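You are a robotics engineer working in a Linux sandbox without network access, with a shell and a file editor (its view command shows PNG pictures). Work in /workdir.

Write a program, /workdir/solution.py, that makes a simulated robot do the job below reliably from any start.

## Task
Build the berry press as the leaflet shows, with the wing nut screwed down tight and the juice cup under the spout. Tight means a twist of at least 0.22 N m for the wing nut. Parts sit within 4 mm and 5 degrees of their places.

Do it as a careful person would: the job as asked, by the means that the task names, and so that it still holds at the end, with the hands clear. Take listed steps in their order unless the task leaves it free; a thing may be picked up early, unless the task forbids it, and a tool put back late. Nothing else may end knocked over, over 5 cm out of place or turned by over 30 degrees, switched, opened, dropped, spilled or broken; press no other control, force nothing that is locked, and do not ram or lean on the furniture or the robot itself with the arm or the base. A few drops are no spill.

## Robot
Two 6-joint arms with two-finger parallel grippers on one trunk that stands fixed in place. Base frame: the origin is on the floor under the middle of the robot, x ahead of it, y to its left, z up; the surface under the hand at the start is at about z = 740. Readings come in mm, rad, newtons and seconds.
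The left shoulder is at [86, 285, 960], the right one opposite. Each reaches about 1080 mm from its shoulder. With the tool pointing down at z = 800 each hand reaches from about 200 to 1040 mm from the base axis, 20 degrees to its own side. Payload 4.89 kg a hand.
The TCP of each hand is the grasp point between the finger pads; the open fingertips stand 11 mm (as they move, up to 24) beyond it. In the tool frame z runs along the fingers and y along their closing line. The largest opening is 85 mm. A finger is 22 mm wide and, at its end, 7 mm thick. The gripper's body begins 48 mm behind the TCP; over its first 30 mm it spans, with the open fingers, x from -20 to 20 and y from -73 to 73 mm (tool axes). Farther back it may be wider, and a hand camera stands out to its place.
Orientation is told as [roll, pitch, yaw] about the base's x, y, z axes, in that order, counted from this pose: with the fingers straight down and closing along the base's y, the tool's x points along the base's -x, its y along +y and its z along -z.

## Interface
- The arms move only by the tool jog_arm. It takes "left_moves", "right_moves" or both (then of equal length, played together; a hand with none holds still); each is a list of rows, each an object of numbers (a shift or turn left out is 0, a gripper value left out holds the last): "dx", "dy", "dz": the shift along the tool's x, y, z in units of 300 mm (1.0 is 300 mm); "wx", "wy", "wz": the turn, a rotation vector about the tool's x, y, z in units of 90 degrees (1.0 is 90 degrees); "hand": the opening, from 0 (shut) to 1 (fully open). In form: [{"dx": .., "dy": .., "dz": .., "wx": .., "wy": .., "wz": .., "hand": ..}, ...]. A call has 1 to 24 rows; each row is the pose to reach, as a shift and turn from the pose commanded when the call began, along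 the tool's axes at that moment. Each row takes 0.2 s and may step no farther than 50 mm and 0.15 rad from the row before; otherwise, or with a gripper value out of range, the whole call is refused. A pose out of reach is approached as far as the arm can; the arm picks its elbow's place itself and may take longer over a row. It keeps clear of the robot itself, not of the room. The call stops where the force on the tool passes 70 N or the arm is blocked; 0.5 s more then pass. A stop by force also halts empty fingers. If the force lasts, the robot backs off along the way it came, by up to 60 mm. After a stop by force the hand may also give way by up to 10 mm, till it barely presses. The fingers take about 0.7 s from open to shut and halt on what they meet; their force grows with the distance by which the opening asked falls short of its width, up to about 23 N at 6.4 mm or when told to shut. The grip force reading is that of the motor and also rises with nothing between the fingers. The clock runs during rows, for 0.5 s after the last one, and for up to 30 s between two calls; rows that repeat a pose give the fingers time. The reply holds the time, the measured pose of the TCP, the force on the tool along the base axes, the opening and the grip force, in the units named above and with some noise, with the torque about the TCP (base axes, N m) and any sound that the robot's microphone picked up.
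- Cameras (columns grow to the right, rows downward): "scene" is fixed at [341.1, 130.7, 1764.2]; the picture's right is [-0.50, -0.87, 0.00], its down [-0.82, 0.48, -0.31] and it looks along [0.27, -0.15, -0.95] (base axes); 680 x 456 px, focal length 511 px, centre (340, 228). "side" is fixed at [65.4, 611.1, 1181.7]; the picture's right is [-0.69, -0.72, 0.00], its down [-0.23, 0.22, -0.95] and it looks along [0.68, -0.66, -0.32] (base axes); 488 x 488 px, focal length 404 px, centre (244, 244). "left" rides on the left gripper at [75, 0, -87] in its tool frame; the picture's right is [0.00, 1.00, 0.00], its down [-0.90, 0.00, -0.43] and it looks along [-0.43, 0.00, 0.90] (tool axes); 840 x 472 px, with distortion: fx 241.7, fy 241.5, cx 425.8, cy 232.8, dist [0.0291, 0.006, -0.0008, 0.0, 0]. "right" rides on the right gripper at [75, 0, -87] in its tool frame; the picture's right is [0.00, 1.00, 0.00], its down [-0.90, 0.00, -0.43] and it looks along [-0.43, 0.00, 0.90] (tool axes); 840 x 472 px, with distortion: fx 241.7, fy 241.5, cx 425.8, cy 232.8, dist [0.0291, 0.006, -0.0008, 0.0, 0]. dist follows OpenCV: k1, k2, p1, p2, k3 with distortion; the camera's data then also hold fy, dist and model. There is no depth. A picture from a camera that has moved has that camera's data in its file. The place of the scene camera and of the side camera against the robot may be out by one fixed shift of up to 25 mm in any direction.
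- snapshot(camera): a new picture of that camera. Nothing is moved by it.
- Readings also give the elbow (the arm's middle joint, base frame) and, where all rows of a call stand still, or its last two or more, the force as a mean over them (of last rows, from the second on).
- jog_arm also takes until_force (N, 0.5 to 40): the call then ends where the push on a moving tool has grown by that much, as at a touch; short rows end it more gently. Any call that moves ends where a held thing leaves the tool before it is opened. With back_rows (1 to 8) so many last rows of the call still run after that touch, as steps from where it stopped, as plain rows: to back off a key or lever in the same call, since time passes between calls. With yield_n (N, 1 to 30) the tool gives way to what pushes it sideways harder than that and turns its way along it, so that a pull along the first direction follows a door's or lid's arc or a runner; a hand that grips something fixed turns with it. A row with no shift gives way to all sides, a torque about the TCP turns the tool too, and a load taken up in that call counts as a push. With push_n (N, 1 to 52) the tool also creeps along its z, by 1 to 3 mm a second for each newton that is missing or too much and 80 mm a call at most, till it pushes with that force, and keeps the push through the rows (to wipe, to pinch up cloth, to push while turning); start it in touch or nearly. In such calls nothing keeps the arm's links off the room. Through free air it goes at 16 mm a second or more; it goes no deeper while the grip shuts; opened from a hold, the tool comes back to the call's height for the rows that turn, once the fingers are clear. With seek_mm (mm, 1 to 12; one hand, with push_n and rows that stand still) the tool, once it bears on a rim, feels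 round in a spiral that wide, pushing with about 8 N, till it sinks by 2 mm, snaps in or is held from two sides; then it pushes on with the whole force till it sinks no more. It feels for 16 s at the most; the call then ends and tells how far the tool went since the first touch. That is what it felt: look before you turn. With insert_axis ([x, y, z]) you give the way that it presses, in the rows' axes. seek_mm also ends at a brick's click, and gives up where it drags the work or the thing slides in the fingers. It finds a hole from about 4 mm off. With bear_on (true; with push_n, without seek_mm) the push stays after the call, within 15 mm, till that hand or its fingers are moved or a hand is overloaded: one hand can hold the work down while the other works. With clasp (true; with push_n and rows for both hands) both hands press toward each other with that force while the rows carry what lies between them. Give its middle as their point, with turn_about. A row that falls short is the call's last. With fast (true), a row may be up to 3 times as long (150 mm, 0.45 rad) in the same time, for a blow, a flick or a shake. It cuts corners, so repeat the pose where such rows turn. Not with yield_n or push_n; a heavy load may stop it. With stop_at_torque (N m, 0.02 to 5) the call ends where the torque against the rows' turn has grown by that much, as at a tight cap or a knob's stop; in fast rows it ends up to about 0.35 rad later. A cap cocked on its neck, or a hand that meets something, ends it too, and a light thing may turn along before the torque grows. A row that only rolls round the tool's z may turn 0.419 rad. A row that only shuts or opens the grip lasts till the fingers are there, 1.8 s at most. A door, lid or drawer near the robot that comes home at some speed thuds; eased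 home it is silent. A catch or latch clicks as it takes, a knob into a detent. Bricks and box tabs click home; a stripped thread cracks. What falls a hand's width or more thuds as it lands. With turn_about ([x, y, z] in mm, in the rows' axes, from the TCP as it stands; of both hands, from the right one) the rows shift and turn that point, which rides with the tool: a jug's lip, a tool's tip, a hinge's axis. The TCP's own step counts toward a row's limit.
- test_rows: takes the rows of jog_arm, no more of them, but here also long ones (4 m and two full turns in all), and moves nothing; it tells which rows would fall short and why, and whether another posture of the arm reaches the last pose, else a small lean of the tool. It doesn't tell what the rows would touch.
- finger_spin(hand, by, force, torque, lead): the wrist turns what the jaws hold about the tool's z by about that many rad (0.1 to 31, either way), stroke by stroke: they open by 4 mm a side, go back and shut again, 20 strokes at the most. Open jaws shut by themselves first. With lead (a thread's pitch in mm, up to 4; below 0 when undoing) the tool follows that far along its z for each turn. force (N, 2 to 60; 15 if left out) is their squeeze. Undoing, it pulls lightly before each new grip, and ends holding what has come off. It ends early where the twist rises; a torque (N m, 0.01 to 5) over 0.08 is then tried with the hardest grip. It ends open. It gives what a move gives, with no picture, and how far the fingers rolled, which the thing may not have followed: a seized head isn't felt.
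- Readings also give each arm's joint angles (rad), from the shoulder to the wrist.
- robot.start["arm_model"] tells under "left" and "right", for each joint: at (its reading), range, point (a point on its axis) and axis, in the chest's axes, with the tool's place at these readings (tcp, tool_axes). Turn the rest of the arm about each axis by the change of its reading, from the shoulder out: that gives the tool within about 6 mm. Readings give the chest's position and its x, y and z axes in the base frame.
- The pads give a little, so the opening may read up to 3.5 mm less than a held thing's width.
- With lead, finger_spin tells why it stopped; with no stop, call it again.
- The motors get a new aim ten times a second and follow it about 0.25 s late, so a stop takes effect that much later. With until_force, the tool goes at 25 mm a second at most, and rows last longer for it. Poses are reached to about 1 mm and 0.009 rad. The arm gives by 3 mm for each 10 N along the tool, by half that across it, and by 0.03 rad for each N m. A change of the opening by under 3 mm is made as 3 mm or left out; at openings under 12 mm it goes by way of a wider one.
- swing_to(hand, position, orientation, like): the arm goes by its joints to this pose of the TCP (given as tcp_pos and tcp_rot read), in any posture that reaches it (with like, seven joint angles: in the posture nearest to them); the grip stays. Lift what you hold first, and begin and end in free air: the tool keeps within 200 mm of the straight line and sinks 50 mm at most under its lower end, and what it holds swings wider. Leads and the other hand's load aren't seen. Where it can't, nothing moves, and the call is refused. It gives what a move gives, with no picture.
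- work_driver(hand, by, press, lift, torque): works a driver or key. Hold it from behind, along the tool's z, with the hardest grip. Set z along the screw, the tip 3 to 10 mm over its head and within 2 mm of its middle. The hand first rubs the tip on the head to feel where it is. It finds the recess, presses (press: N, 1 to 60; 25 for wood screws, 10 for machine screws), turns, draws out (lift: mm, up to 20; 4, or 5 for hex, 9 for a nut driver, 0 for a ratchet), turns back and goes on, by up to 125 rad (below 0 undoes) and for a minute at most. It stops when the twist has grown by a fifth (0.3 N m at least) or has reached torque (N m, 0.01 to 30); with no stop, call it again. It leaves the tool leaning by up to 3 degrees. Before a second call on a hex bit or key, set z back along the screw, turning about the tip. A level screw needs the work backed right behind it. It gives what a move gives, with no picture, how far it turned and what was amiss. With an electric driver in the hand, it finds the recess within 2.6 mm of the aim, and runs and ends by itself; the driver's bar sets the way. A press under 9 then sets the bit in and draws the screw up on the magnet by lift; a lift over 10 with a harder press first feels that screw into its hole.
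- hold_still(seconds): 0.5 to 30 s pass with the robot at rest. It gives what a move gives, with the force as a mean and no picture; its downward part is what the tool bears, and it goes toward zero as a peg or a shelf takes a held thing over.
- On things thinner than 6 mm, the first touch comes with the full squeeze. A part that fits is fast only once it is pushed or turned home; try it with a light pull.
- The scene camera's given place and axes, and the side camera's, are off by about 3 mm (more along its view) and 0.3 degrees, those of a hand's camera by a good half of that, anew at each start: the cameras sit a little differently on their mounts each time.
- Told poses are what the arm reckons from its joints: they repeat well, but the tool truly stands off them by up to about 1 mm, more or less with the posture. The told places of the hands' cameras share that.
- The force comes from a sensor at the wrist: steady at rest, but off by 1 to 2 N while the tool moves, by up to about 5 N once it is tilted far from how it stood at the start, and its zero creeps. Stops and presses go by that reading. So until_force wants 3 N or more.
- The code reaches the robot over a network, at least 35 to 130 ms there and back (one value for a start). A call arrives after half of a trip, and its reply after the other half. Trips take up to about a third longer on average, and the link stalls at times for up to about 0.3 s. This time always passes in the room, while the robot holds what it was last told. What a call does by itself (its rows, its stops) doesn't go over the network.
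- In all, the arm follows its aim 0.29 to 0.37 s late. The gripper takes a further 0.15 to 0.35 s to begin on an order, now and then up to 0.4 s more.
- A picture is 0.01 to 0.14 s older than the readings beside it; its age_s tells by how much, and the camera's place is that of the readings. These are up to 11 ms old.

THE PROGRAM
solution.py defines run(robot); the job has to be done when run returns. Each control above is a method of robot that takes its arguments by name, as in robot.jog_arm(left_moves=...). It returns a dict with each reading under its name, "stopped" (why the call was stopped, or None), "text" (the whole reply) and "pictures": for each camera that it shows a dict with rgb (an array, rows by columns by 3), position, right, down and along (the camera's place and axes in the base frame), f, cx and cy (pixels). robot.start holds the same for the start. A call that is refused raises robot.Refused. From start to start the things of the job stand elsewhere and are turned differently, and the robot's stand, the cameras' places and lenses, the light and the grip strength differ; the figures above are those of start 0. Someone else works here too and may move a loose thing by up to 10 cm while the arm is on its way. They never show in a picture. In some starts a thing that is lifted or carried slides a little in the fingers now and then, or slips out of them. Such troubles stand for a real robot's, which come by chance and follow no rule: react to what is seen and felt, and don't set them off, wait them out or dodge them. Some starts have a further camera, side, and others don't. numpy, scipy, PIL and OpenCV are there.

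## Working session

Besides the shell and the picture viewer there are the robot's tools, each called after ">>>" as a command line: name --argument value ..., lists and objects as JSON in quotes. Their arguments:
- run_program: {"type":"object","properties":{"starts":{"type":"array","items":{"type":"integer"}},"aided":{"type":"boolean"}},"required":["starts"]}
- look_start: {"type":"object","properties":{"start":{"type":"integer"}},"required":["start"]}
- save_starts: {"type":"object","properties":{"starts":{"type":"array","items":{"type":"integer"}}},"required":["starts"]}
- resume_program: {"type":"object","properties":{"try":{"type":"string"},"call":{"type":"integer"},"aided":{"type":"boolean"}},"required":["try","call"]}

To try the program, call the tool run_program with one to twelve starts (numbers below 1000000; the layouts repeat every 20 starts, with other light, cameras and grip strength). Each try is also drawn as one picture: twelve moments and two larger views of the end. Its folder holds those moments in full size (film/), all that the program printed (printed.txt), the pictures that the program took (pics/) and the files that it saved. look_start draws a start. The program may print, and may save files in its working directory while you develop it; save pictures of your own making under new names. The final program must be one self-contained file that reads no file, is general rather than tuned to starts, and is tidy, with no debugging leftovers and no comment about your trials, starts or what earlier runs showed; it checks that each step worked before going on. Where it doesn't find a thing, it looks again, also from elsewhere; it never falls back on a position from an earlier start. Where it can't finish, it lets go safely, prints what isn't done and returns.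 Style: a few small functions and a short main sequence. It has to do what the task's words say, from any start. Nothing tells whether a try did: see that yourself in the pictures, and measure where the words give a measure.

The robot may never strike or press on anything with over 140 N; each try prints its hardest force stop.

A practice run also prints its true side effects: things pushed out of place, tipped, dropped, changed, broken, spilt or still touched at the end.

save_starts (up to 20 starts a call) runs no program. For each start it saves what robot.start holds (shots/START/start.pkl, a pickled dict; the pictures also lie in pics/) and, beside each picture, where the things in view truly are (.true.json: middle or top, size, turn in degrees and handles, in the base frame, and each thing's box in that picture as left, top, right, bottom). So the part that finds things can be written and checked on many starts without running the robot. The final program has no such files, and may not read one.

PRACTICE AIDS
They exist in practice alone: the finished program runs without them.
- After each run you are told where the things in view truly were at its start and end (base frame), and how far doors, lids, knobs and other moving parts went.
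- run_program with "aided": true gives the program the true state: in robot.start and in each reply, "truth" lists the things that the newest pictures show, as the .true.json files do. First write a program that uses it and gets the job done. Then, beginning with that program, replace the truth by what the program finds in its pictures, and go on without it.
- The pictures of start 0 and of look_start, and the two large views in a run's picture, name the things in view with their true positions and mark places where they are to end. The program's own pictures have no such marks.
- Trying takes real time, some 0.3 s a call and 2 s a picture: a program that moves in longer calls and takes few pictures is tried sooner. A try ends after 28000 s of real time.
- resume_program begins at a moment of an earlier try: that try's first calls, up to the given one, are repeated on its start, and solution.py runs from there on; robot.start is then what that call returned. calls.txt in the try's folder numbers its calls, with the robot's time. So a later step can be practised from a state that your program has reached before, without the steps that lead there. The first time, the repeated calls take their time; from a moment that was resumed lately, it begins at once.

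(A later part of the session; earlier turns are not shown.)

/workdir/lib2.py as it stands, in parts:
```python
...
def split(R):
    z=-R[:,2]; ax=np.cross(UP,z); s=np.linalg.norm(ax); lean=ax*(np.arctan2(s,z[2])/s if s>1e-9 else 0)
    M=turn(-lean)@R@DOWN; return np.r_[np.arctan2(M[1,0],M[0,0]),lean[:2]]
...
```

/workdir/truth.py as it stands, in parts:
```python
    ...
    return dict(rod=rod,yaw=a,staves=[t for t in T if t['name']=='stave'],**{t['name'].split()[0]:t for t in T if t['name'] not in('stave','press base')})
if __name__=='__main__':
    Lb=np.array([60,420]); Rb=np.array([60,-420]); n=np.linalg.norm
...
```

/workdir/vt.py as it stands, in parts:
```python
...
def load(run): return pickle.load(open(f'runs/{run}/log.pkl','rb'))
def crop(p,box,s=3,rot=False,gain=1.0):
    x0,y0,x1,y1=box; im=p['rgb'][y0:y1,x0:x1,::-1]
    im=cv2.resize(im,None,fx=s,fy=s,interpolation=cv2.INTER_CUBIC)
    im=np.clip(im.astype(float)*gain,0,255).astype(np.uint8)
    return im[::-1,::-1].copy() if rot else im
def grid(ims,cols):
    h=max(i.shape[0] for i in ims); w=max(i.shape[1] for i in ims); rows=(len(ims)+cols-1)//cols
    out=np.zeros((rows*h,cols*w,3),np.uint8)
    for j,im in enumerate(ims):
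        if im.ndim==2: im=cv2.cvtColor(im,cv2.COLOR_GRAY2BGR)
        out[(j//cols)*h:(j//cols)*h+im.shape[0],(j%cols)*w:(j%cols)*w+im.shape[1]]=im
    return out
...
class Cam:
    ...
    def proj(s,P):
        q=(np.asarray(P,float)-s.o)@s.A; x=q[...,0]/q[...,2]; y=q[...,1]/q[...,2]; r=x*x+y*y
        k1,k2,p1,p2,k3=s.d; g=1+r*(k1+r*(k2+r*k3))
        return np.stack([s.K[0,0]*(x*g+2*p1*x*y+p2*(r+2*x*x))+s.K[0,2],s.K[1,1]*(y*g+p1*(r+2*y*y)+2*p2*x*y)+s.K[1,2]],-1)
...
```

View /workdir/v/a.png

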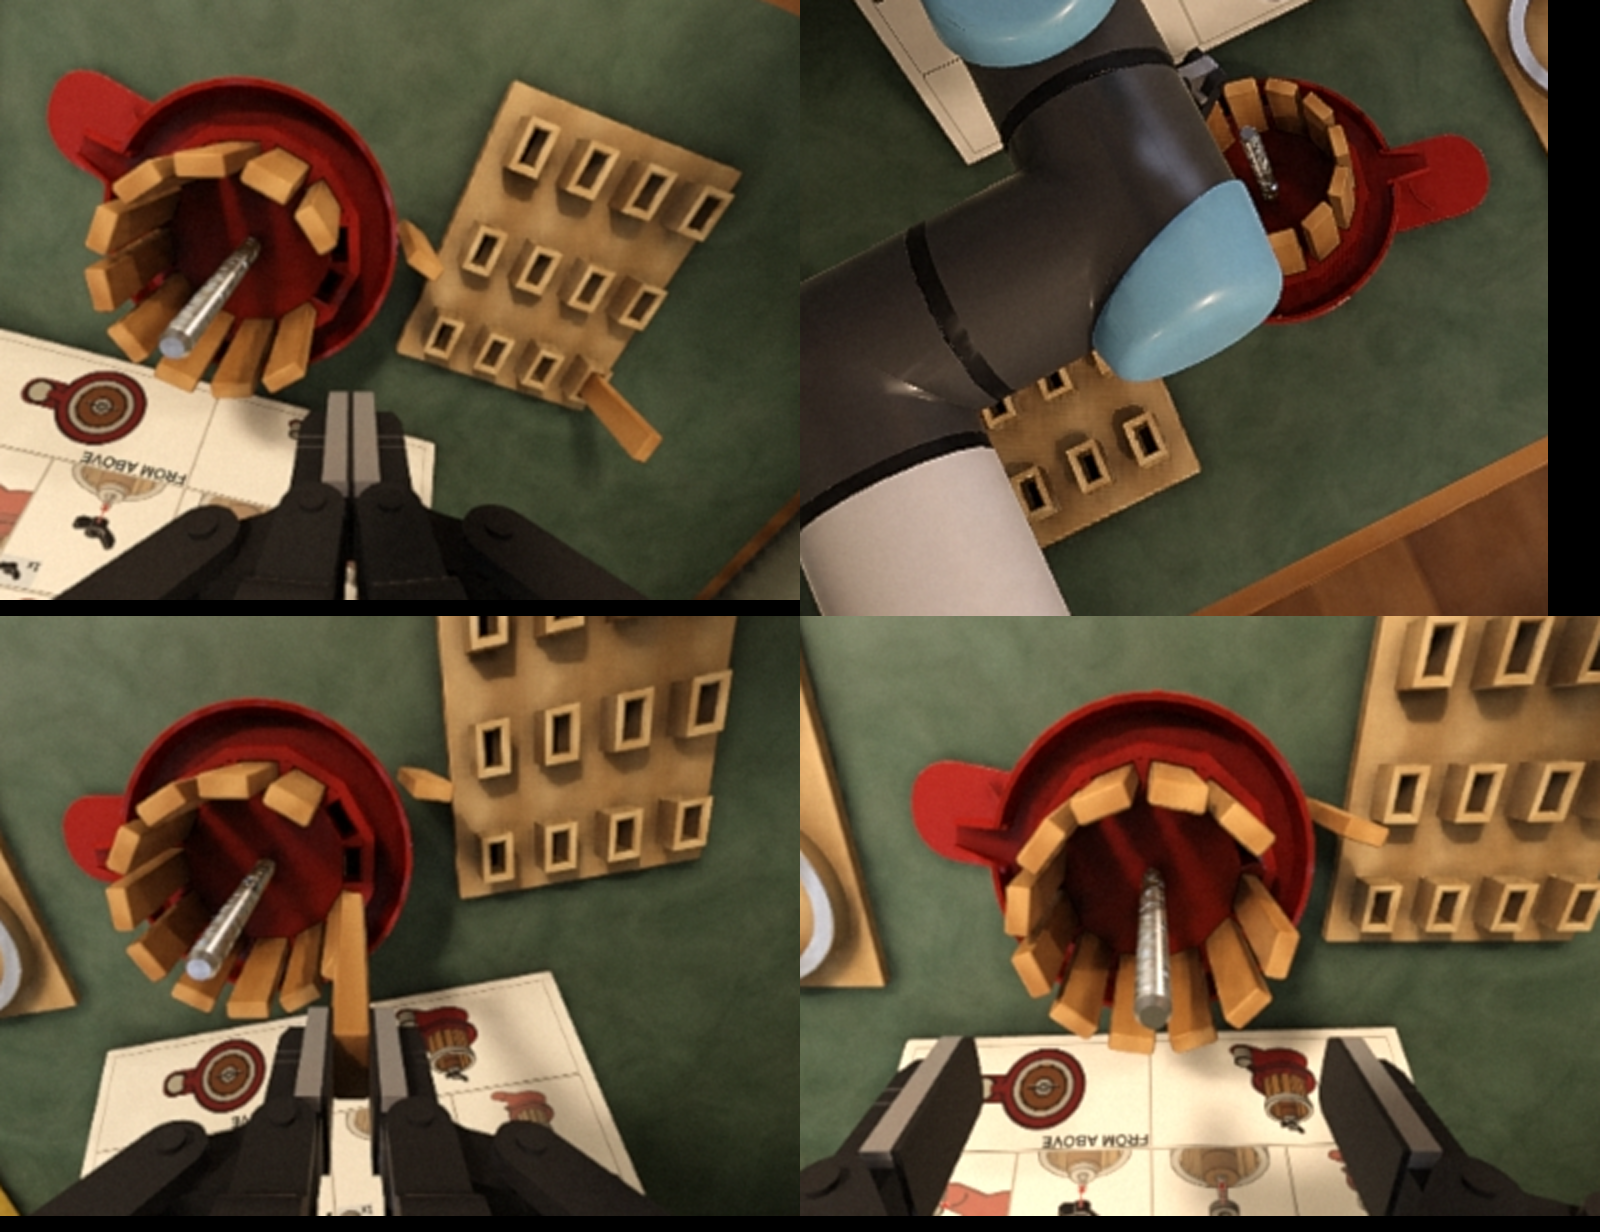

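>>> run_program --starts '[5,6,7,8,9,10,11,13,14,15,16,21]' --aided true

```text
start 5: the program ran to its end; ended at 305 s after 161 calls; force stops 0; side effects: none; picture: runs/008_start5/film.png
truly, at the start (base frame, mm): press base middle [597.0, 54.0, 858.0], turned -89.0 degrees; stave middle [549.0, 407.0, 807.0], turned -88.0 degrees; stave middle [551.0, 362.0, 807.0], turned -88.0 degrees; stave middle [552.0, 317.0, 807.0], turned -88.0 degrees; stave middle [554.0, 273.0, 807.0], turned -88.0 degrees; stave middle [624.0, 410.0, 807.0], turned -88.0 degrees; stave middle [625.0, 365.0, 807.0], turned -88.0 degrees; stave middle [627.0, 320.0, 807.0], turned -88.0 degrees; stave middle [629.0, 275.0, 807.0], turned -88.0 degrees; stave middle [699.0, 413.0, 807.0], turned -88.0 degrees; stave middle [700.0, 368.0, 807.0], turned -88.0 degrees; stave middle [702.0, 323.0, 807.0], turned -88.0 degrees; stave middle [703.0, 278.0, 807.0], turned -88.0 degrees; hoop middle [684.0, -180.0, 761.0], turned -90.0 degrees; pressing board middle [547.0, -162.0, 769.0], turned -90.0 degrees; spacer block middle [597.0, -375.0, 754.0], turned -109.0 degrees
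truly, at the end (base frame, mm): press base middle [597.0, 54.0, 858.0], turned -89.0 degrees; stave middle [624.0, 140.0, 857.0], turned -119.0 degrees; stave middle [540.0, 90.0, 857.0], turned -179.0 degrees; stave middle [645.0, 64.0, 857.0], turned -29.0 degrees; stave middle [597.0, 35.0, 857.0], turned -89.0 degrees; stave middle [567.0, 139.0, 857.0], turned -59.0 degrees; stave middle [644.0, 120.0, 857.0], turned -149.0 degrees; stave middle [548.0, 62.0, 857.0], turned -149.0 degrees; stave middle [625.0, 43.0, 857.0], turned -59.0 degrees; stave middle [595.0, 147.0, 857.0], turned -89.0 degrees; stave middle [547.0, 118.0, 857.0], turned -29.0 degrees; stave middle [652.0, 92.0, 857.0], turned -179.0 degrees; stave middle [569.0, 42.0, 857.0], turned -119.0 degrees; hoop middle [684.0, -180.0, 761.0], turned -90.0 degrees; pressing board middle [548.0, -162.0, 769.0], turned -90.0 degrees; spacer block middle [597.0, -376.0, 754.0], turned -108.0 degrees

start 6: the program crashed; ended at 202 s after 107 calls; force stops 0; side effects: none; picture: runs/008_start6/film.png
truly, at the start (base frame, mm): press base middle [649.0, 111.0, 858.0], turned -94.0 degrees; stave middle [537.0, 458.0, 807.0], turned -90.0 degrees; stave middle [537.0, 413.0, 807.0], turned -90.0 degrees; stave middle [537.0, 368.0, 807.0], turned -90.0 degrees; stave middle [537.0, 323.0, 807.0], turned -90.0 degrees; stave middle [612.0, 458.0, 807.0], turned -90.0 degrees; stave middle [612.0, 413.0, 807.0], turned -90.0 degrees; stave middle [612.0, 368.0, 807.0], turned -90.0 degrees; stave middle [612.0, 323.0, 807.0], turned -90.0 degrees; stave middle [687.0, 458.0, 807.0], turned -90.0 degrees; stave middle [687.0, 413.0, 807.0], turned -90.0 degrees; stave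 middle [687.0, 368.0, 807.0], turned -90.0 degrees; stave middle [687.0, 323.0, 807.0], turned -90.0 degrees; hoop middle [685.0, -138.0, 761.0], turned -90.0 degrees; pressing board middle [548.0, -120.0, 769.0], turned -90.0 degrees; spacer block middle [756.0, -247.0, 766.0], turned -100.0 degrees
truly, at the end (base frame, mm): press base middle [649.0, 111.0, 858.0], turned -94.0 degrees; stave middle [537.0, 457.0, 807.0], turned -90.0 degrees; stave middle [537.0, 412.0, 807.0], turned -90.0 degrees; stave middle [698.0, 118.0, 857.0], turned -34.0 degrees; stave middle [648.0, 93.0, 857.0], turned -94.0 degrees; stave middle [612.0, 457.0, 807.0], turned -90.0 degrees; stave middle [612.0, 412.0, 807.0], turned -90.0 degrees; stave middle [601.0, 124.0, 857.0], turned -154.0 degrees; stave middle [676.0, 99.0, 857.0], turned -64.0 degrees; stave middle [687.0, 458.0, 807.0], turned -90.0 degrees; stave middle [687.0, 413.0, 807.0], turned -90.0 degrees; stave middle [707.0, 145.0, 857.0], turned -4.0 degrees; stave middle [620.0, 102.0, 857.0], turned -123.0 degrees; hoop middle [669.0, -192.0, 761.0], turned -90.0 degrees; pressing board middle [548.0, -120.0, 769.0], turned -90.0 degrees; spacer block middle [756.0, -247.0, 766.0], turned -101.0 degrees

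start 7: the program ran to its end; ended at 249 s after 138 calls; force stops 0; side effects: none; picture: runs/008_start7/film.png
truly, at the start (base frame, mm): press base middle [771.0, 73.0, 858.0], turned -94.0 degrees; stave middle [698.0, 406.0, 807.0], turned -90.0 degrees; stave middle [698.0, 361.0, 807.0], turned -90.0 degrees; stave middle [698.0, 316.0, 807.0], turned -90.0 degrees; stave middle [697.0, 271.0, 807.0], turned -90.0 degrees; stave middle [773.0, 406.0, 807.0], turned -90.0 degrees; stave middle [773.0, 361.0, 807.0], turned -90.0 degrees; stave middle [773.0, 316.0, 807.0], turned -90.0 degrees; stave middle [772.0, 271.0, 807.0], turned -90.0 degrees; stave middle [848.0, 406.0, 807.0], turned -90.0 degrees; stave middle [848.0, 361.0, 807.0], turned -90.0 degrees; stave middle [848.0, 316.0, 807.0], turned -90.0 degrees; stave middle [847.0, 271.0, 807.0], turned -90.0 degrees; hoop middle [963.0, -234.0, 757.0], turned -177.0 degrees; pressing board middle [697.0, -162.0, 769.0], turned -90.0 degrees; spacer block middle [715.0, -285.0, 766.0], turned 37.0 degrees
truly, at the end (base frame, mm): press base middle [771.0, 73.0, 858.0], turned -94.0 degrees; stave middle [805.0, 156.0, 857.0], turned -124.0 degrees; stave middle [718.0, 114.0, 857.0], turned -4.0 degrees; stave middle [820.0, 79.0, 857.0], turned -34.0 degrees; stave middle [770.0, 54.0, 857.0], turned -94.0 degrees; stave middle [749.0, 160.0, 857.0], turned -64.0 degrees; stave middle [824.0, 135.0, 857.0], turned -154.0 degrees; stave middle [723.0, 85.0, 857.0], turned -154.0 degrees; stave middle [798.0, 60.0, 857.0], turned -64.0 degrees; stave middle [777.0, 166.0, 857.0], turned -94.0 degrees; stave middle [727.0, 141.0, 857.0], turned -34.0 degrees;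 stave middle [829.0, 106.0, 857.0], turned -4.0 degrees; stave middle [742.0, 63.0, 857.0], turned -124.0 degrees; hoop middle [963.0, -234.0, 757.0], turned -177.0 degrees; pressing board middle [693.0, -191.0, 769.0], turned -90.0 degrees; spacer block middle [716.0, -285.0, 766.0], turned 36.0 degrees

start 8: the program ran to its end; ended at 308 s after 162 calls; force stops 0; side effects: none; picture: runs/008_start8/film.png
truly, at the start (base frame, mm): press base middle [717.0, 79.0, 858.0], turned -77.0 degrees; stave middle [639.0, 409.0, 807.0], turned -88.0 degrees; stave middle [641.0, 364.0, 807.0], turned -88.0 degrees; stave middle [642.0, 319.0, 807.0], turned -88.0 degrees; stave middle [643.0, 274.0, 807.0], turned -88.0 degrees; stave middle [714.0, 411.0, 807.0], turned -88.0 degrees; stave middle [716.0, 366.0, 807.0], turned -88.0 degrees; stave middle [717.0, 321.0, 807.0], turned -88.0 degrees; stave middle [718.0, 276.0, 807.0], turned -88.0 degrees; stave middle [789.0, 413.0, 807.0], turned -88.0 degrees; stave middle [791.0, 368.0, 807.0], turned -88.0 degrees; stave middle [792.0, 324.0, 807.0], turned -88.0 degrees; stave middle [793.0, 279.0, 807.0], turned -88.0 degrees; hoop middle [784.0, -180.0, 761.0], turned -90.0 degrees; pressing board middle [647.0, -162.0, 769.0], turned -90.0 degrees; spacer block middle [764.0, -390.0, 754.0], turned -17.0 degrees
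truly, at the end (base frame, mm): press base middle [717.0, 79.0, 858.0], turned -77.0 degrees; stave middle [726.0, 169.0, 857.0], turned -108.0 degrees; stave middle [654.0, 103.0, 857.0], turned -166.0 degrees; stave middle [762.0, 99.0, 857.0], turned -18.0 degrees; stave middle [721.0, 61.0, 857.0], turned -77.0 degrees; stave middle [670.0, 156.0, 857.0], turned -47.0 degrees; stave middle [750.0, 153.0, 857.0], turned -137.0 degrees; stave middle [668.0, 77.0, 857.0], turned -137.0 degrees; stave middle [747.0, 75.0, 857.0], turned -47.0 degrees; stave middle [696.0, 170.0, 857.0], turned -77.0 degrees; stave middle [655.0, 132.0, 857.0], turned -18.0 degrees; stave middle [764.0, 127.0, 857.0], turned -167.0 degrees; stave middle [692.0, 62.0, 857.0], turned -107.0 degrees; hoop middle [785.0, -181.0, 761.0], turned -90.0 degrees; pressing board middle [648.0, -150.0, 769.0], turned -90.0 degrees; spacer block middle [764.0, -392.0, 754.0], turned -17.0 degrees

start 9: the program crashed; ended at 141 s after 75 calls; force stops 2, the hardest at 79 N; side effects: bp base is still touched; bp stave4 is still touched; picture: runs/008_start9/film.png
truly, at the start (base frame, mm): press base middle [784.0, 122.0, 858.0], turned -97.0 degrees; stave middle [737.0, 458.0, 807.0], turned -90.0 degrees; stave middle [737.0, 413.0, 807.0], turned -90.0 degrees; stave middle [737.0, 368.0, 807.0], turned -90.0 degrees; stave middle [737.0, 323.0, 807.0], turned -90.0 degrees; stave middle [812.0, 458.0, 807.0], turned -90.0 degrees; stave middle [812.0, 413.0, 807.0], turned -90.0 degrees; stave middle [812.0, 368.0, 807.0], turned -90.0 degrees; stave middle [812.0, 323.0, 807.0], turned -90.0 degrees; stave middle [887.0, 458.0, 807.0], turned -90.0 degrees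; stave middle [887.0, 413.0, 807.0], turned -90.0 degrees; stave middle [887.0, 368.0, 807.0], turned -90.0 degrees; stave middle [887.0, 323.0, 807.0], turned -90.0 degrees; hoop middle [884.0, -130.0, 761.0], turned -90.0 degrees; pressing board middle [747.0, -112.0, 769.0], turned -90.0 degrees; spacer block middle [907.0, -324.0, 754.0], turned 152.0 degrees
truly, at the end (base frame, mm): press base middle [815.0, 243.0, 907.0], turned -89.0 degrees; stave middle [737.0, 457.0, 807.0], turned -90.0 degrees; stave middle [737.0, 412.0, 807.0], turned -90.0 degrees; stave middle [737.0, 367.0, 807.0], turned -90.0 degrees; stave middle [814.0, 231.0, 918.0], turned -89.0 degrees; stave middle [812.0, 457.0, 807.0], turned -90.0 degrees; stave middle [812.0, 412.0, 807.0], turned -90.0 degrees; stave middle [812.0, 367.0, 807.0], turned -90.0 degrees; stave middle [812.0, 322.0, 807.0], turned -90.0 degrees; stave middle [887.0, 457.0, 807.0], turned -90.0 degrees; stave middle [887.0, 412.0, 807.0], turned -90.0 degrees; stave middle [887.0, 367.0, 807.0], turned -90.0 degrees; stave middle [887.0, 322.0, 807.0], turned -90.0 degrees; hoop middle [883.0, -128.0, 761.0], turned -90.0 degrees; pressing board middle [747.0, -111.0, 769.0], turned -90.0 degrees; spacer block middle [907.0, -322.0, 754.0], turned 151.0 degrees

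start 10: the program ran to its end; ended at 283 s after 156 calls; force stops 0; side effects: none; picture: runs/008_start10/film.png
truly, at the start (base frame, mm): press base middle [606.0, 114.0, 858.0], turned -81.0 degrees; stave middle [547.0, 464.0, 807.0], turned -92.0 degrees; stave middle [546.0, 419.0, 807.0], turned -92.0 degrees; stave middle [544.0, 374.0, 807.0], turned -92.0 degrees; stave middle [543.0, 329.0, 807.0], turned -92.0 degrees; stave middle [622.0, 462.0, 807.0], turned -92.0 degrees; stave middle [621.0, 417.0, 807.0], turned -92.0 degrees; stave middle [619.0, 372.0, 807.0], turned -92.0 degrees; stave middle [618.0, 327.0, 807.0], turned -92.0 degrees; stave middle [697.0, 459.0, 807.0], turned -92.0 degrees; stave middle [696.0, 414.0, 807.0], turned -92.0 degrees; stave middle [694.0, 369.0, 807.0], turned -92.0 degrees; stave middle [693.0, 324.0, 807.0], turned -92.0 degrees; hoop middle [711.0, -123.0, 761.0], turned -173.0 degrees; pressing board middle [547.0, -112.0, 769.0], turned -90.0 degrees; spacer block middle [754.0, -248.0, 766.0], turned 141.0 degrees
truly, at the end (base frame, mm): press base middle [607.0, 115.0, 858.0], turned -79.0 degrees; stave middle [619.0, 205.0, 857.0], turned -109.0 degrees; stave middle [545.0, 141.0, 857.0], turned -169.0 degrees; stave middle [653.0, 133.0, 857.0], turned -19.0 degrees; stave middle [611.0, 97.0, 857.0], turned -79.0 degrees; stave middle [564.0, 194.0, 857.0], turned -49.0 degrees; stave middle [643.0, 188.0, 857.0], turned -140.0 degrees; stave middle [558.0, 115.0, 857.0], turned -139.0 degrees; stave middle [637.0, 109.0, 857.0], turned -49.0 degrees; stave middle [590.0, 206.0, 857.0], turned -79.0 degrees; stave middle [547.0, 170.0, 857.0], turned -19.0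 degrees; stave middle [655.0, 162.0, 857.0], turned -169.0 degrees; stave middle [582.0, 99.0, 857.0], turned -109.0 degrees; hoop middle [710.0, -124.0, 761.0], turned -172.0 degrees; pressing board middle [570.0, -197.0, 769.0], turned -87.0 degrees; spacer block middle [756.0, -248.0, 766.0], turned 144.0 degrees

start 11: the program crashed; ended at 208 s after 112 calls; force stops 0; side effects: none; picture: runs/008_start11/film.png
truly, at the start (base frame, mm): press base middle [674.0, 182.0, 858.0], turned -86.0 degrees; stave middle [637.0, 508.0, 807.0], turned -90.0 degrees; stave middle [637.0, 463.0, 807.0], turned -90.0 degrees; stave middle [637.0, 418.0, 807.0], turned -90.0 degrees; stave middle [637.0, 373.0, 807.0], turned -90.0 degrees; stave middle [712.0, 508.0, 807.0], turned -90.0 degrees; stave middle [712.0, 463.0, 807.0], turned -90.0 degrees; stave middle [712.0, 418.0, 807.0], turned -90.0 degrees; stave middle [712.0, 373.0, 807.0], turned -90.0 degrees; stave middle [787.0, 508.0, 807.0], turned -90.0 degrees; stave middle [787.0, 463.0, 807.0], turned -90.0 degrees; stave middle [787.0, 418.0, 807.0], turned -90.0 degrees; stave middle [787.0, 373.0, 807.0], turned -90.0 degrees; hoop middle [784.0, -80.0, 761.0], turned -90.0 degrees; pressing board middle [647.0, -62.0, 769.0], turned -90.0 degrees; spacer block middle [564.0, -159.0, 766.0], turned -87.0 degrees
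truly, at the end (base frame, mm): press base middle [676.0, 181.0, 858.0], turned -85.0 degrees; stave middle [637.0, 508.0, 807.0], turned -90.0 degrees; stave middle [637.0, 463.0, 807.0], turned -90.0 degrees; stave middle [724.0, 195.0, 857.0], turned -25.0 degrees; stave middle [678.0, 163.0, 857.0], turned -85.0 degrees; stave middle [712.0, 508.0, 807.0], turned -90.0 degrees; stave middle [712.0, 463.0, 807.0], turned -90.0 degrees; stave middle [627.0, 186.0, 857.0], turned -144.0 degrees; stave middle [705.0, 173.0, 857.0], turned -55.0 degrees; stave middle [787.0, 508.0, 807.0], turned -90.0 degrees; stave middle [787.0, 463.0, 807.0], turned -90.0 degrees; stave middle [728.0, 224.0, 857.0], turned -174.0 degrees; stave middle [649.0, 168.0, 857.0], turned -115.0 degrees; hoop middle [784.0, -80.0, 761.0], turned -90.0 degrees; pressing board middle [648.0, -62.0, 769.0], turned -90.0 degrees; spacer block middle [564.0, -159.0, 766.0], turned -87.0 degrees

start 13: the program crashed; ended at 161 s after 88 calls; force stops 0; side effects: none; picture: runs/008_start13/film.png
truly, at the start (base frame, mm): press base middle [741.0, 32.0, 858.0], turned -82.0 degrees; stave middle [687.0, 358.0, 807.0], turned -90.0 degrees; stave middle [687.0, 312.0, 807.0], turned -90.0 degrees; stave middle [687.0, 268.0, 807.0], turned -90.0 degrees; stave middle [687.0, 223.0, 807.0], turned -90.0 degrees; stave middle [762.0, 358.0, 807.0], turned -90.0 degrees; stave middle [762.0, 312.0, 807.0], turned -90.0 degrees; stave middle [762.0, 268.0, 807.0], turned -90.0 degrees; stave middle [762.0, 223.0, 807.0], turned -90.0 degrees; stave middle [837.0, 358.0, 807.0], turned -90.0 degrees; stave middle [837.0, 312.0, 807.0], turned -90.0 degrees; stave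 middle [837.0, 268.0, 807.0], turned -90.0 degrees; stave middle [837.0, 223.0, 807.0], turned -90.0 degrees; hoop middle [834.0, -230.0, 761.0], turned -90.0 degrees; pressing board middle [697.0, -212.0, 769.0], turned -90.0 degrees; spacer block middle [903.0, -386.0, 766.0], turned 57.0 degrees
truly, at the end (base frame, mm): press base middle [741.0, 32.0, 858.0], turned -82.0 degrees; stave middle [687.0, 357.0, 807.0], turned -90.0 degrees; stave middle [687.0, 312.0, 807.0], turned -90.0 degrees; stave middle [687.0, 267.0, 807.0], turned -90.0 degrees; stave middle [743.0, 14.0, 857.0], turned -82.0 degrees; stave middle [762.0, 357.0, 807.0], turned -90.0 degrees; stave middle [762.0, 312.0, 807.0], turned -90.0 degrees; stave middle [762.0, 267.0, 807.0], turned -90.0 degrees; stave middle [770.0, 25.0, 857.0], turned -52.0 degrees; stave middle [837.0, 358.0, 807.0], turned -90.0 degrees; stave middle [837.0, 313.0, 807.0], turned -90.0 degrees; stave middle [837.0, 268.0, 807.0], turned -90.0 degrees; stave middle [714.0, 17.0, 857.0], turned -113.0 degrees; hoop middle [835.0, -230.0, 761.0], turned -91.0 degrees; pressing board middle [697.0, -212.0, 769.0], turned -90.0 degrees; spacer block middle [903.0, -386.0, 766.0], turned 64.0 degrees

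start 14: the program crashed; ended at 149 s after 75 calls; force stops 2, the hardest at 84 N; side effects: bp base is still touched; bp stave4 is still touched; picture: runs/008_start14/film.png
truly, at the start (base frame, mm): press base middle [639.0, 53.0, 858.0], turned -89.0 degrees; stave middle [587.0, 408.0, 807.0], turned -90.0 degrees; stave middle [587.0, 362.0, 807.0], turned -90.0 degrees; stave middle [587.0, 317.0, 807.0], turned -90.0 degrees; stave middle [587.0, 272.0, 807.0], turned -90.0 degrees; stave middle [662.0, 408.0, 807.0], turned -90.0 degrees; stave middle [662.0, 362.0, 807.0], turned -90.0 degrees; stave middle [662.0, 317.0, 807.0], turned -90.0 degrees; stave middle [662.0, 272.0, 807.0], turned -90.0 degrees; stave middle [737.0, 408.0, 807.0], turned -90.0 degrees; stave middle [737.0, 362.0, 807.0], turned -90.0 degrees; stave middle [737.0, 317.0, 807.0], turned -90.0 degrees; stave middle [737.0, 272.0, 807.0], turned -90.0 degrees; hoop middle [758.0, -172.0, 761.0], turned 85.0 degrees; pressing board middle [597.0, -162.0, 769.0], turned -90.0 degrees; spacer block middle [806.0, -330.0, 766.0], turned -179.0 degrees
truly, at the end (base frame, mm): press base middle [660.0, 191.0, 906.0], turned -86.0 degrees; stave middle [587.0, 408.0, 807.0], turned -90.0 degrees; stave middle [587.0, 363.0, 807.0], turned -90.0 degrees; stave middle [587.0, 318.0, 807.0], turned -90.0 degrees; stave middle [662.0, 180.0, 918.0], turned -85.0 degrees; stave middle [662.0, 408.0, 807.0], turned -90.0 degrees; stave middle [662.0, 363.0, 807.0], turned -90.0 degrees; stave middle [662.0, 318.0, 807.0], turned -90.0 degrees; stave middle [662.0, 273.0, 807.0], turned -90.0 degrees; stave middle [737.0, 408.0, 807.0], turned -90.0 degrees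; stave middle [737.0, 363.0, 807.0], turned -90.0 degrees; stave middle [737.0, 318.0, 807.0], turned -90.0 degrees; stave middle [737.0, 273.0, 807.0], turned -90.0 degrees; hoop middle [760.0, -172.0, 761.0], turned 83.0 degrees; pressing board middle [596.0, -162.0, 769.0], turned -90.0 degrees; spacer block middle [811.0, -340.0, 763.0], turned -175.0 degrees

start 15: the program crashed; ended at 159 s after 88 calls; force stops 1, the hardest at 74 N; side effects: none; picture: runs/008_start15/film.png
truly, at the start (base frame, mm): press base middle [827.0, 145.0, 858.0], turned -92.0 degrees; stave middle [737.0, 458.0, 807.0], turned -90.0 degrees; stave middle [737.0, 413.0, 807.0], turned -90.0 degrees; stave middle [737.0, 368.0, 807.0], turned -90.0 degrees; stave middle [737.0, 323.0, 807.0], turned -90.0 degrees; stave middle [812.0, 458.0, 807.0], turned -90.0 degrees; stave middle [812.0, 413.0, 807.0], turned -90.0 degrees; stave middle [812.0, 368.0, 807.0], turned -90.0 degrees; stave middle [812.0, 323.0, 807.0], turned -90.0 degrees; stave middle [887.0, 458.0, 807.0], turned -90.0 degrees; stave middle [887.0, 413.0, 807.0], turned -90.0 degrees; stave middle [887.0, 368.0, 807.0], turned -90.0 degrees; stave middle [887.0, 323.0, 807.0], turned -90.0 degrees; hoop middle [889.0, -141.0, 761.0], turned -90.0 degrees; pressing board middle [747.0, -112.0, 769.0], turned -90.0 degrees; spacer block middle [695.0, -312.0, 760.0], turned 131.0 degrees
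truly, at the end (base frame, mm): press base middle [810.0, 179.0, 858.0], turned -99.0 degrees; stave middle [735.0, 485.0, 807.0], turned -89.0 degrees; stave middle [761.0, 225.0, 857.0], turned -9.0 degrees; stave middle [860.0, 181.0, 857.0], turned -39.0 degrees; stave middle [807.0, 161.0, 857.0], turned -99.0 degrees; stave middle [810.0, 486.0, 807.0], turned -89.0 degrees; stave middle [811.0, 441.0, 807.0], turned -89.0 degrees; stave middle [764.0, 196.0, 857.0], turned -159.0 degrees; stave middle [812.0, 355.0, 807.0], turned -89.0 degrees; stave middle [885.0, 487.0, 807.0], turned -89.0 degrees; stave middle [886.0, 442.0, 807.0], turned -89.0 degrees; stave middle [872.0, 207.0, 857.0], turned -8.0 degrees; stave middle [887.0, 352.0, 807.0], turned -89.0 degrees; hoop middle [891.0, -141.0, 761.0], turned -91.0 degrees; pressing board middle [748.0, -112.0, 769.0], turned -90.0 degrees; spacer block middle [695.0, -312.0, 760.0], turned 131.0 degrees

start 16: the program ran to its end; ended at 288 s after 161 calls; force stops 0; side effects: none; picture: runs/008_start16/film.png
truly, at the start (base frame, mm): press base middle [648.0, 128.0, 858.0], turned -87.0 degrees; stave middle [537.0, 458.0, 807.0], turned -90.0 degrees; stave middle [537.0, 413.0, 807.0], turned -90.0 degrees; stave middle [537.0, 368.0, 807.0], turned -90.0 degrees; stave middle [537.0, 323.0, 807.0], turned -90.0 degrees; stave middle [612.0, 458.0, 807.0], turned -90.0 degrees; stave middle [612.0, 413.0, 807.0], turned -90.0 degrees; stave middle [612.0, 368.0, 807.0], turned -90.0 degrees; stave middle [612.0, 323.0, 807.0], turned -90.0 degrees; stave middle [687.0, 458.0, 807.0], turned -90.0 degrees; stave middle [687.0, 413.0, 807.0], turned -90.0 degrees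; stave middle [687.0, 368.0, 807.0], turned -90.0 degrees; stave middle [687.0, 323.0, 807.0], turned -90.0 degrees; hoop middle [703.0, -124.0, 761.0], turned 12.0 degrees; pressing board middle [547.0, -112.0, 769.0], turned -90.0 degrees; spacer block middle [701.0, -349.0, 754.0], turned -48.0 degrees
truly, at the end (base frame, mm): press base middle [648.0, 128.0, 858.0], turned -87.0 degrees; stave middle [672.0, 215.0, 857.0], turned -117.0 degrees; stave middle [590.0, 162.0, 857.0], turned -177.0 degrees; stave middle [696.0, 140.0, 857.0], turned -27.0 degrees; stave middle [649.0, 109.0, 857.0], turned -88.0 degrees; stave middle [616.0, 212.0, 857.0], turned -57.0 degrees; stave middle [693.0, 196.0, 857.0], turned -147.0 degrees; stave middle [599.0, 135.0, 857.0], turned -148.0 degrees; stave middle [677.0, 118.0, 857.0], turned -56.0 degrees; stave middle [644.0, 221.0, 857.0], turned -87.0 degrees; stave middle [597.0, 191.0, 857.0], turned -27.0 degrees; stave middle [702.0, 168.0, 857.0], turned -177.0 degrees; stave middle [621.0, 116.0, 857.0], turned -117.0 degrees; hoop middle [702.0, -124.0, 761.0], turned 14.0 degrees; pressing board middle [547.0, -112.0, 769.0], turned -90.0 degrees; spacer block middle [702.0, -348.0, 754.0], turned -48.0 degrees

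start 21: the program ran to its end; ended at 292 s after 161 calls; force stops 0; side effects: none; picture: runs/008_start21/film.png
truly, at the start (base frame, mm): press base middle [845.0, 226.0, 858.0], turned -100.0 degrees; stave middle [737.0, 558.0, 807.0], turned -90.0 degrees; stave middle [737.0, 513.0, 807.0], turned -90.0 degrees; stave middle [737.0, 468.0, 807.0], turned -90.0 degrees; stave middle [737.0, 423.0, 807.0], turned -90.0 degrees; stave middle [812.0, 558.0, 807.0], turned -90.0 degrees; stave middle [812.0, 513.0, 807.0], turned -90.0 degrees; stave middle [812.0, 468.0, 807.0], turned -90.0 degrees; stave middle [812.0, 423.0, 807.0], turned -90.0 degrees; stave middle [887.0, 558.0, 807.0], turned -90.0 degrees; stave middle [887.0, 513.0, 807.0], turned -90.0 degrees; stave middle [887.0, 468.0, 807.0], turned -90.0 degrees; stave middle [887.0, 423.0, 807.0], turned -90.0 degrees; hoop middle [884.0, -30.0, 761.0], turned -90.0 degrees; pressing board middle [747.0, -12.0, 769.0], turned -90.0 degrees; spacer block middle [920.0, -242.0, 754.0], turned 144.0 degrees
truly, at the end (base frame, mm): press base middle [845.0, 226.0, 858.0], turned -100.0 degrees; stave middle [888.0, 305.0, 857.0], turned -130.0 degrees; stave middle [797.0, 273.0, 857.0], turned -9.0 degrees; stave middle [895.0, 227.0, 857.0], turned -40.0 degrees; stave middle [842.0, 208.0, 857.0], turned -100.0 degrees; stave middle [833.0, 315.0, 857.0], turned -71.0 degrees; stave middle [905.0, 282.0, 857.0], turned -160.0 degrees; stave middle [799.0, 244.0, 857.0], turned -160.0 degrees; stave middle [871.0, 210.0, 857.0], turned -70.0 degrees; stave middle [862.0, 318.0, 857.0], turned -101.0 degrees; stave middle [809.0, 299.0, 857.0], turned -40.0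 degrees; stave middle [907.0, 253.0, 857.0], turned -10.0 degrees; stave middle [816.0, 220.0, 857.0], turned -130.0 degrees; hoop middle [884.0, -30.0, 761.0], turned -90.0 degrees; pressing board middle [748.0, -10.0, 769.0], turned -90.0 degrees; spacer block middle [921.0, -240.0, 754.0], turned 144.0 degrees
```

```bash
cd /workdir; for d in runs/008*; do echo "== $d $(cat $d/printed.txt | tail -1 | cut -c1-200)"; cat $d/notes.txt 2>/dev/null | cut -c1-330; done
```

```text
== runs/008_start10 
MOVED pressing board 64.5 [546.0, -112.0, 769.0] [546.0, -112.0, 769.0] [561.0, -164.0, 769.0] [570.0, -197.0, 769.0] 0
SLID spacer block 0 91.8 [-0.7  0.1 19.8] [-0.5 -0.3 24.2] 0
SLID stave 1 201.4 [ 0.4  0.7 61.8] [ 0.3  0.1 63.9] 0
SLID stave 9 229.9 [ 0.7  0.1 61. ] [-0.8  0.6 63.1] 0
== runs/008_start11 
== runs/008_start13 
SLID hoop 0 82.1 [ 0.1 60.9 20. ] [ 0.2 59.9 32.2] 5
SLID hoop 0 85.4 [ 0.2 59.9 32.2] [ 0.1 60.4 31.6] 4
== runs/008_start14 
PRESS MOVED [638.34553476  90.49428857] [655.38413223 226.40865188]
== runs/008_start15 
MOVED {'name': 'stave', 'centre': [812.0, 323.0, 807.0], 'size': [10.0, 22.0, 110.0], 'yaw': -90.0, 'tilt': 0, 'foot_top_z': [752.0, 862.0]} {'name': 'stave', 'centre': [812.0, 328.0, 807.0], 'size': [10.0, 22.0, 110.0], 'yaw': -90.0, 'tilt': 4, 'foot_top_z': [752.0, 862.0]}
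MOVED {'name': 'stave', 'centre': [887.0, 324.0, 807.0], 'size': [10.0, 22.0, 110.0], 'yaw': -90.0, 'tilt': 0, 'foot_top_z': [752.0, 862.0]} {'name': 'stave', 'centre': [887.0, 354.0, 807.0], 'size': [10.0, 22.0, 110.0], 'yaw': -89.0, 'tilt': 4, 'foot_top_z': [752.0, 862.0]}
PRESS MOVED [828.30873113 182.47715601] [815.86629244 216.03831277]
== runs/008_start16 
== runs/008_start21 
== runs/008_start5 
== runs/008_start6 
MOVED hoop 83.9 [685.0, -138.0, 761.0] [685.0, -138.0, 761.0] [685.0, -138.0, 761.0] [669.0, -192.0, 761.0] 0
== runs/008_start7 
MOVED pressing board 45.6 [697.0, -161.0, 769.0] [697.0, -161.0, 769.0] [693.0, -191.0, 769.0] [693.0, -191.0, 769.0] 0
== runs/008_start8 
LOST pressing board 0 start 73.4 [569.4 -54.5 999.9] now 78.9 [ 646.9 -162.   809.8] path [[647.0, -162.0, 1000.0], [647.0, -162.0, 807.0]] [648.0, -164.0, 769.0] 0 -> [648.0, -164.0, 769.0] -90.0 0
SLID stave 4 283.0 [-0.4  0.4 61. ] [-0.9  0.2 64.1] 1
== runs/008_start9 
PRESS MOVED [788.57010038 159.22048069] [813.  279.5]
```

```bash
cd /workdir; for s in 6 11 13 14 15; do echo == $s; tail -2 runs/008_start$s/printed.txt | cut -c1-120; done; python3 -c "
import pickle,numpy as np
for s in (6,11,13,14,15,10):
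    tr=pickle.load(open(f'runs/008_start{s}/trace.pkl','rb')); print('==',s)
    prev=None
    for i,r in enumerate(tr):
        b=[t for t in r['truth'] if t['name']=='press base'][0]['centre']
        ex=' / '.join(l[:150] for l in r['text'].split('\n') if not l.startswith(('left_','right_','chest','time','left joints','right joints')))
        if (prev and b!=prev) or (i==len(tr)-1) or (ex and 'as much as was asked' not in ex): print(r['time'],tr[i-1]['left_tcp_pos'],'->',r['left_tcp_pos'],r['left_tcp_rot'],b,ex)
        prev=b
" | cut -c1-300 | head -30
```

```text
== 6
== 11
== 13
== 14
== 15
== 6
202.0 [707.1, 144.5, 937.3] -> [535.7, 411.1, 893.5] [-0.007, 0.002, 0.002] [649.0, 111.0, 858.0] 
== 11
134.1 [675.1, 164.0, 936.7] -> [711.9, 373.4, 896.6] [0.0, 0.0, 0.003] [676.0, 181.0, 858.0] 
207.5 [727.6, 223.5, 937.6] -> [635.9, 461.5, 894.9] [-0.005, 0.005, 0.005] [676.0, 181.0, 858.0] 
== 13
160.6 [715.1, 17.1, 937.5] -> [688.1, 267.6, 895.1] [0.002, 0.0, -0.002] [741.0, 32.0, 858.0] 
== 14
141.0 [639.3, 34.9, 936.3] -> [667.5, 277.7, 937.2] [-0.063, -0.013, 0.0] [657.0, 186.0, 906.0] stops so far: 1, the hardest at 84 N / stopped in row 10 (left hand): the force on the tool passed its limit at 84 N (the readings are from after the stop); the commanded pose is now the me
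142.1 [667.5, 277.7, 937.2] -> [672.0, 281.0, 933.1] [-0.115, -0.019, -0.004] [658.0, 190.0, 906.0] stops so far: 2, the hardest at 84 N / stopped in row 3 (left hand): the force on the tool passed its limit at 78 N (the readings are from after the stop); the commanded pose is now the mea
147.9 [672.0, 281.0, 933.1] -> [672.5, 280.3, 934.4] [-0.093, -0.024, -0.002] [658.0, 189.0, 906.0] stops so far: 2, the hardest at 84 N
149.1 [672.5, 280.3, 934.4] -> [675.0, 283.9, 934.7] [-0.04, -0.016, -0.002] [660.0, 191.0, 906.0] stops so far: 2, the hardest at 84 N
== 15
97.0 [826.0, 126.8, 937.1] -> [814.9, 317.6, 952.2] [-0.098, -0.021, -0.012] [813.0, 239.0, 905.0] stops so far: 1, the hardest at 74 N / stopped in row 9 (left hand): the force on the tool passed its limit at 74 N (the readings are from after the stop); the commanded pose is now the mea
98.3 [814.9, 317.6, 952.2] -> [866.3, 326.8, 995.4] [0.007, -0.012, 0.0] [810.0, 179.0, 858.0] stops so far: 1, the hardest at 74 N / stopped in row 3 (left hand): the held thing left the tool; the commanded pose is now the measured one
100.4 [866.3, 326.8, 995.4] -> [735.6, 393.0, 899.9] [-0.002, -0.002, 0.017] [810.0, 179.0, 858.0] stops so far: 1, the hardest at 74 N
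101.7 [735.6, 393.0, 899.9] -> [735.5, 392.6, 868.1] [-0.002, -0.002, 0.017] [810.0, 179.0, 858.0] stops so far: 1, the hardest at 74 N
103.1 [735.5, 392.6, 868.1] -> [736.0, 392.6, 868.4] [0.004, 0.005, 0.018] [810.0, 179.0, 858.0] stops so far: 1, the hardest at 74 N
104.4 [736.0, 392.6, 868.4] -> [735.4, 392.9, 919.9] [-0.002, -0.002, 0.018] [810.0, 179.0, 858.0] stops so far: 1, the hardest at 74 N
107.1 [735.4, 392.9, 919.9] -> [859.1, 180.9, 1040.3] [-0.003, -0.002, 0.888] [810.0, 179.0, 858.0] stops so far: 1, the hardest at 74 N
108.4 [859.1, 180.9, 1040.3] -> [858.9, 180.9, 954.6] [0.002, 0.002, 0.888] [810.0, 179.0, 858.0] stops so far: 1, the hardest at 74 N
110.4 [858.9, 180.9, 954.6] -> [859.3, 181.1, 933.2] [-0.004, 0.003, 0.888] [810.0, 179.0, 858.0] stops so far: 1, the hardest at 74 N
111.7 [859.3, 181.1, 933.2] -> [859.2, 181.1, 933.9] [0.002, -0.005, 0.887] [810.0, 179.0, 858.0] stops so far: 1, the hardest at 74 N
114.4 [859.2, 181.1, 933.9] -> [810.8, 394.4, 898.1] [-0.007, 0.002, 0.017] [810.0, 179.0, 858.0] stops so far: 1, the hardest at 74 N
115.5 [810.8, 394.4, 898.1] -> [811.9, 393.6, 868.5] [0.0, -0.002, 0.019] [810.0, 179.0, 858.0] stops so far: 1, the hardest at 74 N
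116.8 [811.9, 393.6, 868.5] -> [812.0, 393.5, 868.5] [0.0, -0.004, 0.019] [810.0, 179.0, 858.0] stops so far: 1, the hardest at 74 N
118.0 [812.0, 393.5, 868.5] -> [812.3, 393.5, 920.1] [0.005, 0.003, 0.019] [810.0, 179.0, 858.0] stops so far: 1, the hardest at 74 N
121.1 [812.3, 393.5, 920.1] -> [764.1, 196.7, 1040.4] [-0.002, -0.005, -1.203] [810.0, 179.0, 858.0] stops so far: 1, the hardest at 74 N
122.4 [764.1, 196.7, 1040.4] -> [764.4, 196.4, 954.6] [0.004, 0.002, -1.202] [810.0, 179.0, 858.0] stops so far: 1, the hardest at 74 N
124.3 [764.4, 196.4, 954.6] -> [764.1, 195.4, 933.2] [0.004, 0.002, -1.202] [810.0, 179.0, 858.0] stops so far: 1, the hardest at 74 N
```

```bash
cd /workdir; cat > meas.py <<'EOF'
from vt import *
from scipy.ndimage import map_coordinates
def prep(p): return cv2.GaussianBlur(np.sqrt(p['rgb'].astype(np.float32)/255),(0,0),0.5)
def circle(r,z,n=48,a0=0,a1=2*np.pi):
    a=a0+(np.arange(n)+.5)*(a1-a0)/n; return np.c_[r*np.cos(a),r*np.sin(a),np.full(n,z)],np.c_[-np.sin(a),np.cos(a),0*a]
def line(a,b,n):
    a=np.array(a,float);b=np.array(b,float); t=(np.arange(n)+1)/(n+1); return a+(b-a)*t[:,None],np.tile((b-a)/np.linalg.norm(b-a),(n,1))
def cat(L): return np.vstack([l[0] for l in L]),np.vstack([l[1] for l in L])
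def Rz(a): return Rot.from_rotvec([0,0,a]).as_matrix()
def edges(cam,img,P,T,reach):
    uv=cam.proj(P); t=cam.proj(P+T*.1)-uv; n=np.c_[-t[:,1],t[:,0]]; n/=np.linalg.norm(n,axis=1)[:,None]
    s=np.arange(-reach-.5,reach+.75,.25); G=(uv[:,None]+s[None,:,None]*n[:,None]).astype(np.float32)
    pr=cv2.remap(img,G[...,0],G[...,1],cv2.INTER_CUBIC); g=np.linalg.norm(pr[:,4:]-pr[:,:-4],axis=2); s=s[2:-2]
    k=(g*np.exp(-.5*(s/reach)**2)).argmax(1); ok=(k>0)&(k<len(s)-1); k=np.clip(k,1,len(s)-2); i=np.arange(len(k))
    a,b,c=g[i,k-1],g[i,k],g[i,k+1]; d=s[k]+.25*np.clip(.5*(a-c)/(a-2*b+c-1e-9),-1,1)
    ok&=(b>.03)&(uv[:,1]>2)&(uv[:,1]<340)&(uv[:,0]>2)&(uv[:,0]<838)
    return uv+d[:,None]*n,n,ok
def solve(pics,model,x,free,reaches=(4,3,2,1.5,1.5,1.2),show=None,box=None):
    x=dict(x); imgs=[prep(p) for p in pics]
    def cam(p,x): return Cam(p,[x.get(k,0) for k in('mx','my','mz','rx','ry','rz')])
    for reach in reaches:
        obs=[edges(cam(p,x),im,*model(x,cam(p,x)),reach) for p,im in zip(pics,imgs)]
        def res(x): return np.concatenate([((cam(p,x).proj(model(x,cam(p,x0))[0])-o[0])*o[1]).sum(1)[o[2]] for p,o in zip(pics,obs)])
        x0=dict(x)
        for it in range(3):
            r=res(x); J=np.array([(res({**x,k:x.get(k,0)+1e-4})-r)/1e-4 for k in free]).T; w=1/(1+(r/(reach*.3))**2)
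            H=J.T@(J*w[:,None])+1e-6*np.eye(len(free)); d=-np.linalg.solve(H,J.T@(w*r))
            for k,v in zip(free,d): x[k]=x.get(k,0)+v
    sd=np.sqrt(np.diag(np.linalg.inv(H)))*.4
    print(' '.join(f'{k}={x[k]:.4g}({s:.1g})' for k,s in zip(free,sd)),'| med',np.median(abs(r)).round(2),len(r))
    if show:
        ims=[]
        for p in pics:
            c=cam(p,x); uv=c.proj(model(x,c)[0]); lo=np.clip(uv.min(0)-12,0,None).astype(int); hi=(uv.max(0)+12).astype(int); s=box or 3
            im=crop(p,(*lo,*hi),s)
            for q in (uv-lo+.5)*s-.5: cv2.circle(im,tuple(np.round(q).astype(int)),1,(255,255,0),-1)
            ims.append(im)
        cv2.imwrite(show,grid(ims,3))
    return x
def press(x,cam):
    L=[]; a=np.tan(np.pi/12)*x['ap']; r0,r1,h,z=x['r0'],x['r1'],x['h'],x['z']
    for k in range(12):
        P,T=cat([line([r0,-h,z],[r0,h,z],4),line([r1,-h,z],[r1,h,z],4),line([r0,h,z],[r1,h,z],2),line([r0,-h,z],[r1,-h,z],2),line([x['ap'],-a,z],[x['ap'],a,z],5)])
        R=Rz(k*np.pi/6); L.append((P@R.T,T@R.T))
    L.append(circle(x['rim'],x['zrim'],70,.45,2*np.pi-.45))
    w=x['tw']; e=x['te']; zt=x['zt']
    L+= [line([115,w,zt],[e-w,w,zt],4),line([115,-w,zt],[e-w,-w,zt],4)]
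    P,T=circle(w,zt,14,-np.pi/2,np.pi/2); L.append((P+[e-w,0,0],T))
    P,T=cat(L); R=Rz(x['yaw']); return P@R.T+[x['x'],x['y'],0],T@R.T
if __name__=='__main__':
    log=load('005_start0'); l2=load('002_start0')
    pics=[log[k] for k in('L0','L1','L2','L3','Llow0')]+[l2['base2']]
    x=dict(x=728.3,y=125.5,yaw=np.radians(-89),ap=67,r0=49.5,r1=61.5,h=12,z=824,rim=95,zrim=816,tw=32,te=170,zt=744)
    x=solve(pics,press,x,['x','y','yaw','mx','my','rx','ry','rz'])
    x=solve(pics,press,x,['x','y','yaw','mx','my','mz','rx','ry','rz','ap','r0','r1','h','rim','zrim','tw','te','zt'],show='v/a.png',box=2.5)
    pickle.dump(x,open('left0.pkl','wb'))
EOF
python3 meas.py
```

```text
x=727.6(0.03) y=125.3(0.03) yaw=-1.563(0.001) mx=-2.121(0.2) my=-0.6224(0.1) rx=0.0007221(0.0004) ry=0.00385(0.0008) rz=-0.001471(0.0008) | med 0.52 1373
x=727.5(0.02) y=125.2(0.02) yaw=-1.56(0.0009) mx=-2.683(0.2) my=1.446(0.1) mz=-1.138(0.1) rx=0.005107(0.0005) ry=0.00594(0.0007) rz=-0.002344(0.0006) ap=69.57(0.05) r0=50.74(0.04) r1=60.89(0.04) h=11.05(0.03) rim=91.86(0.09) zrim=815.2(0.2) tw=34.51(0.1) te=170.5(0.2) zt=744.4(0.4) | med 0.22 1605
```

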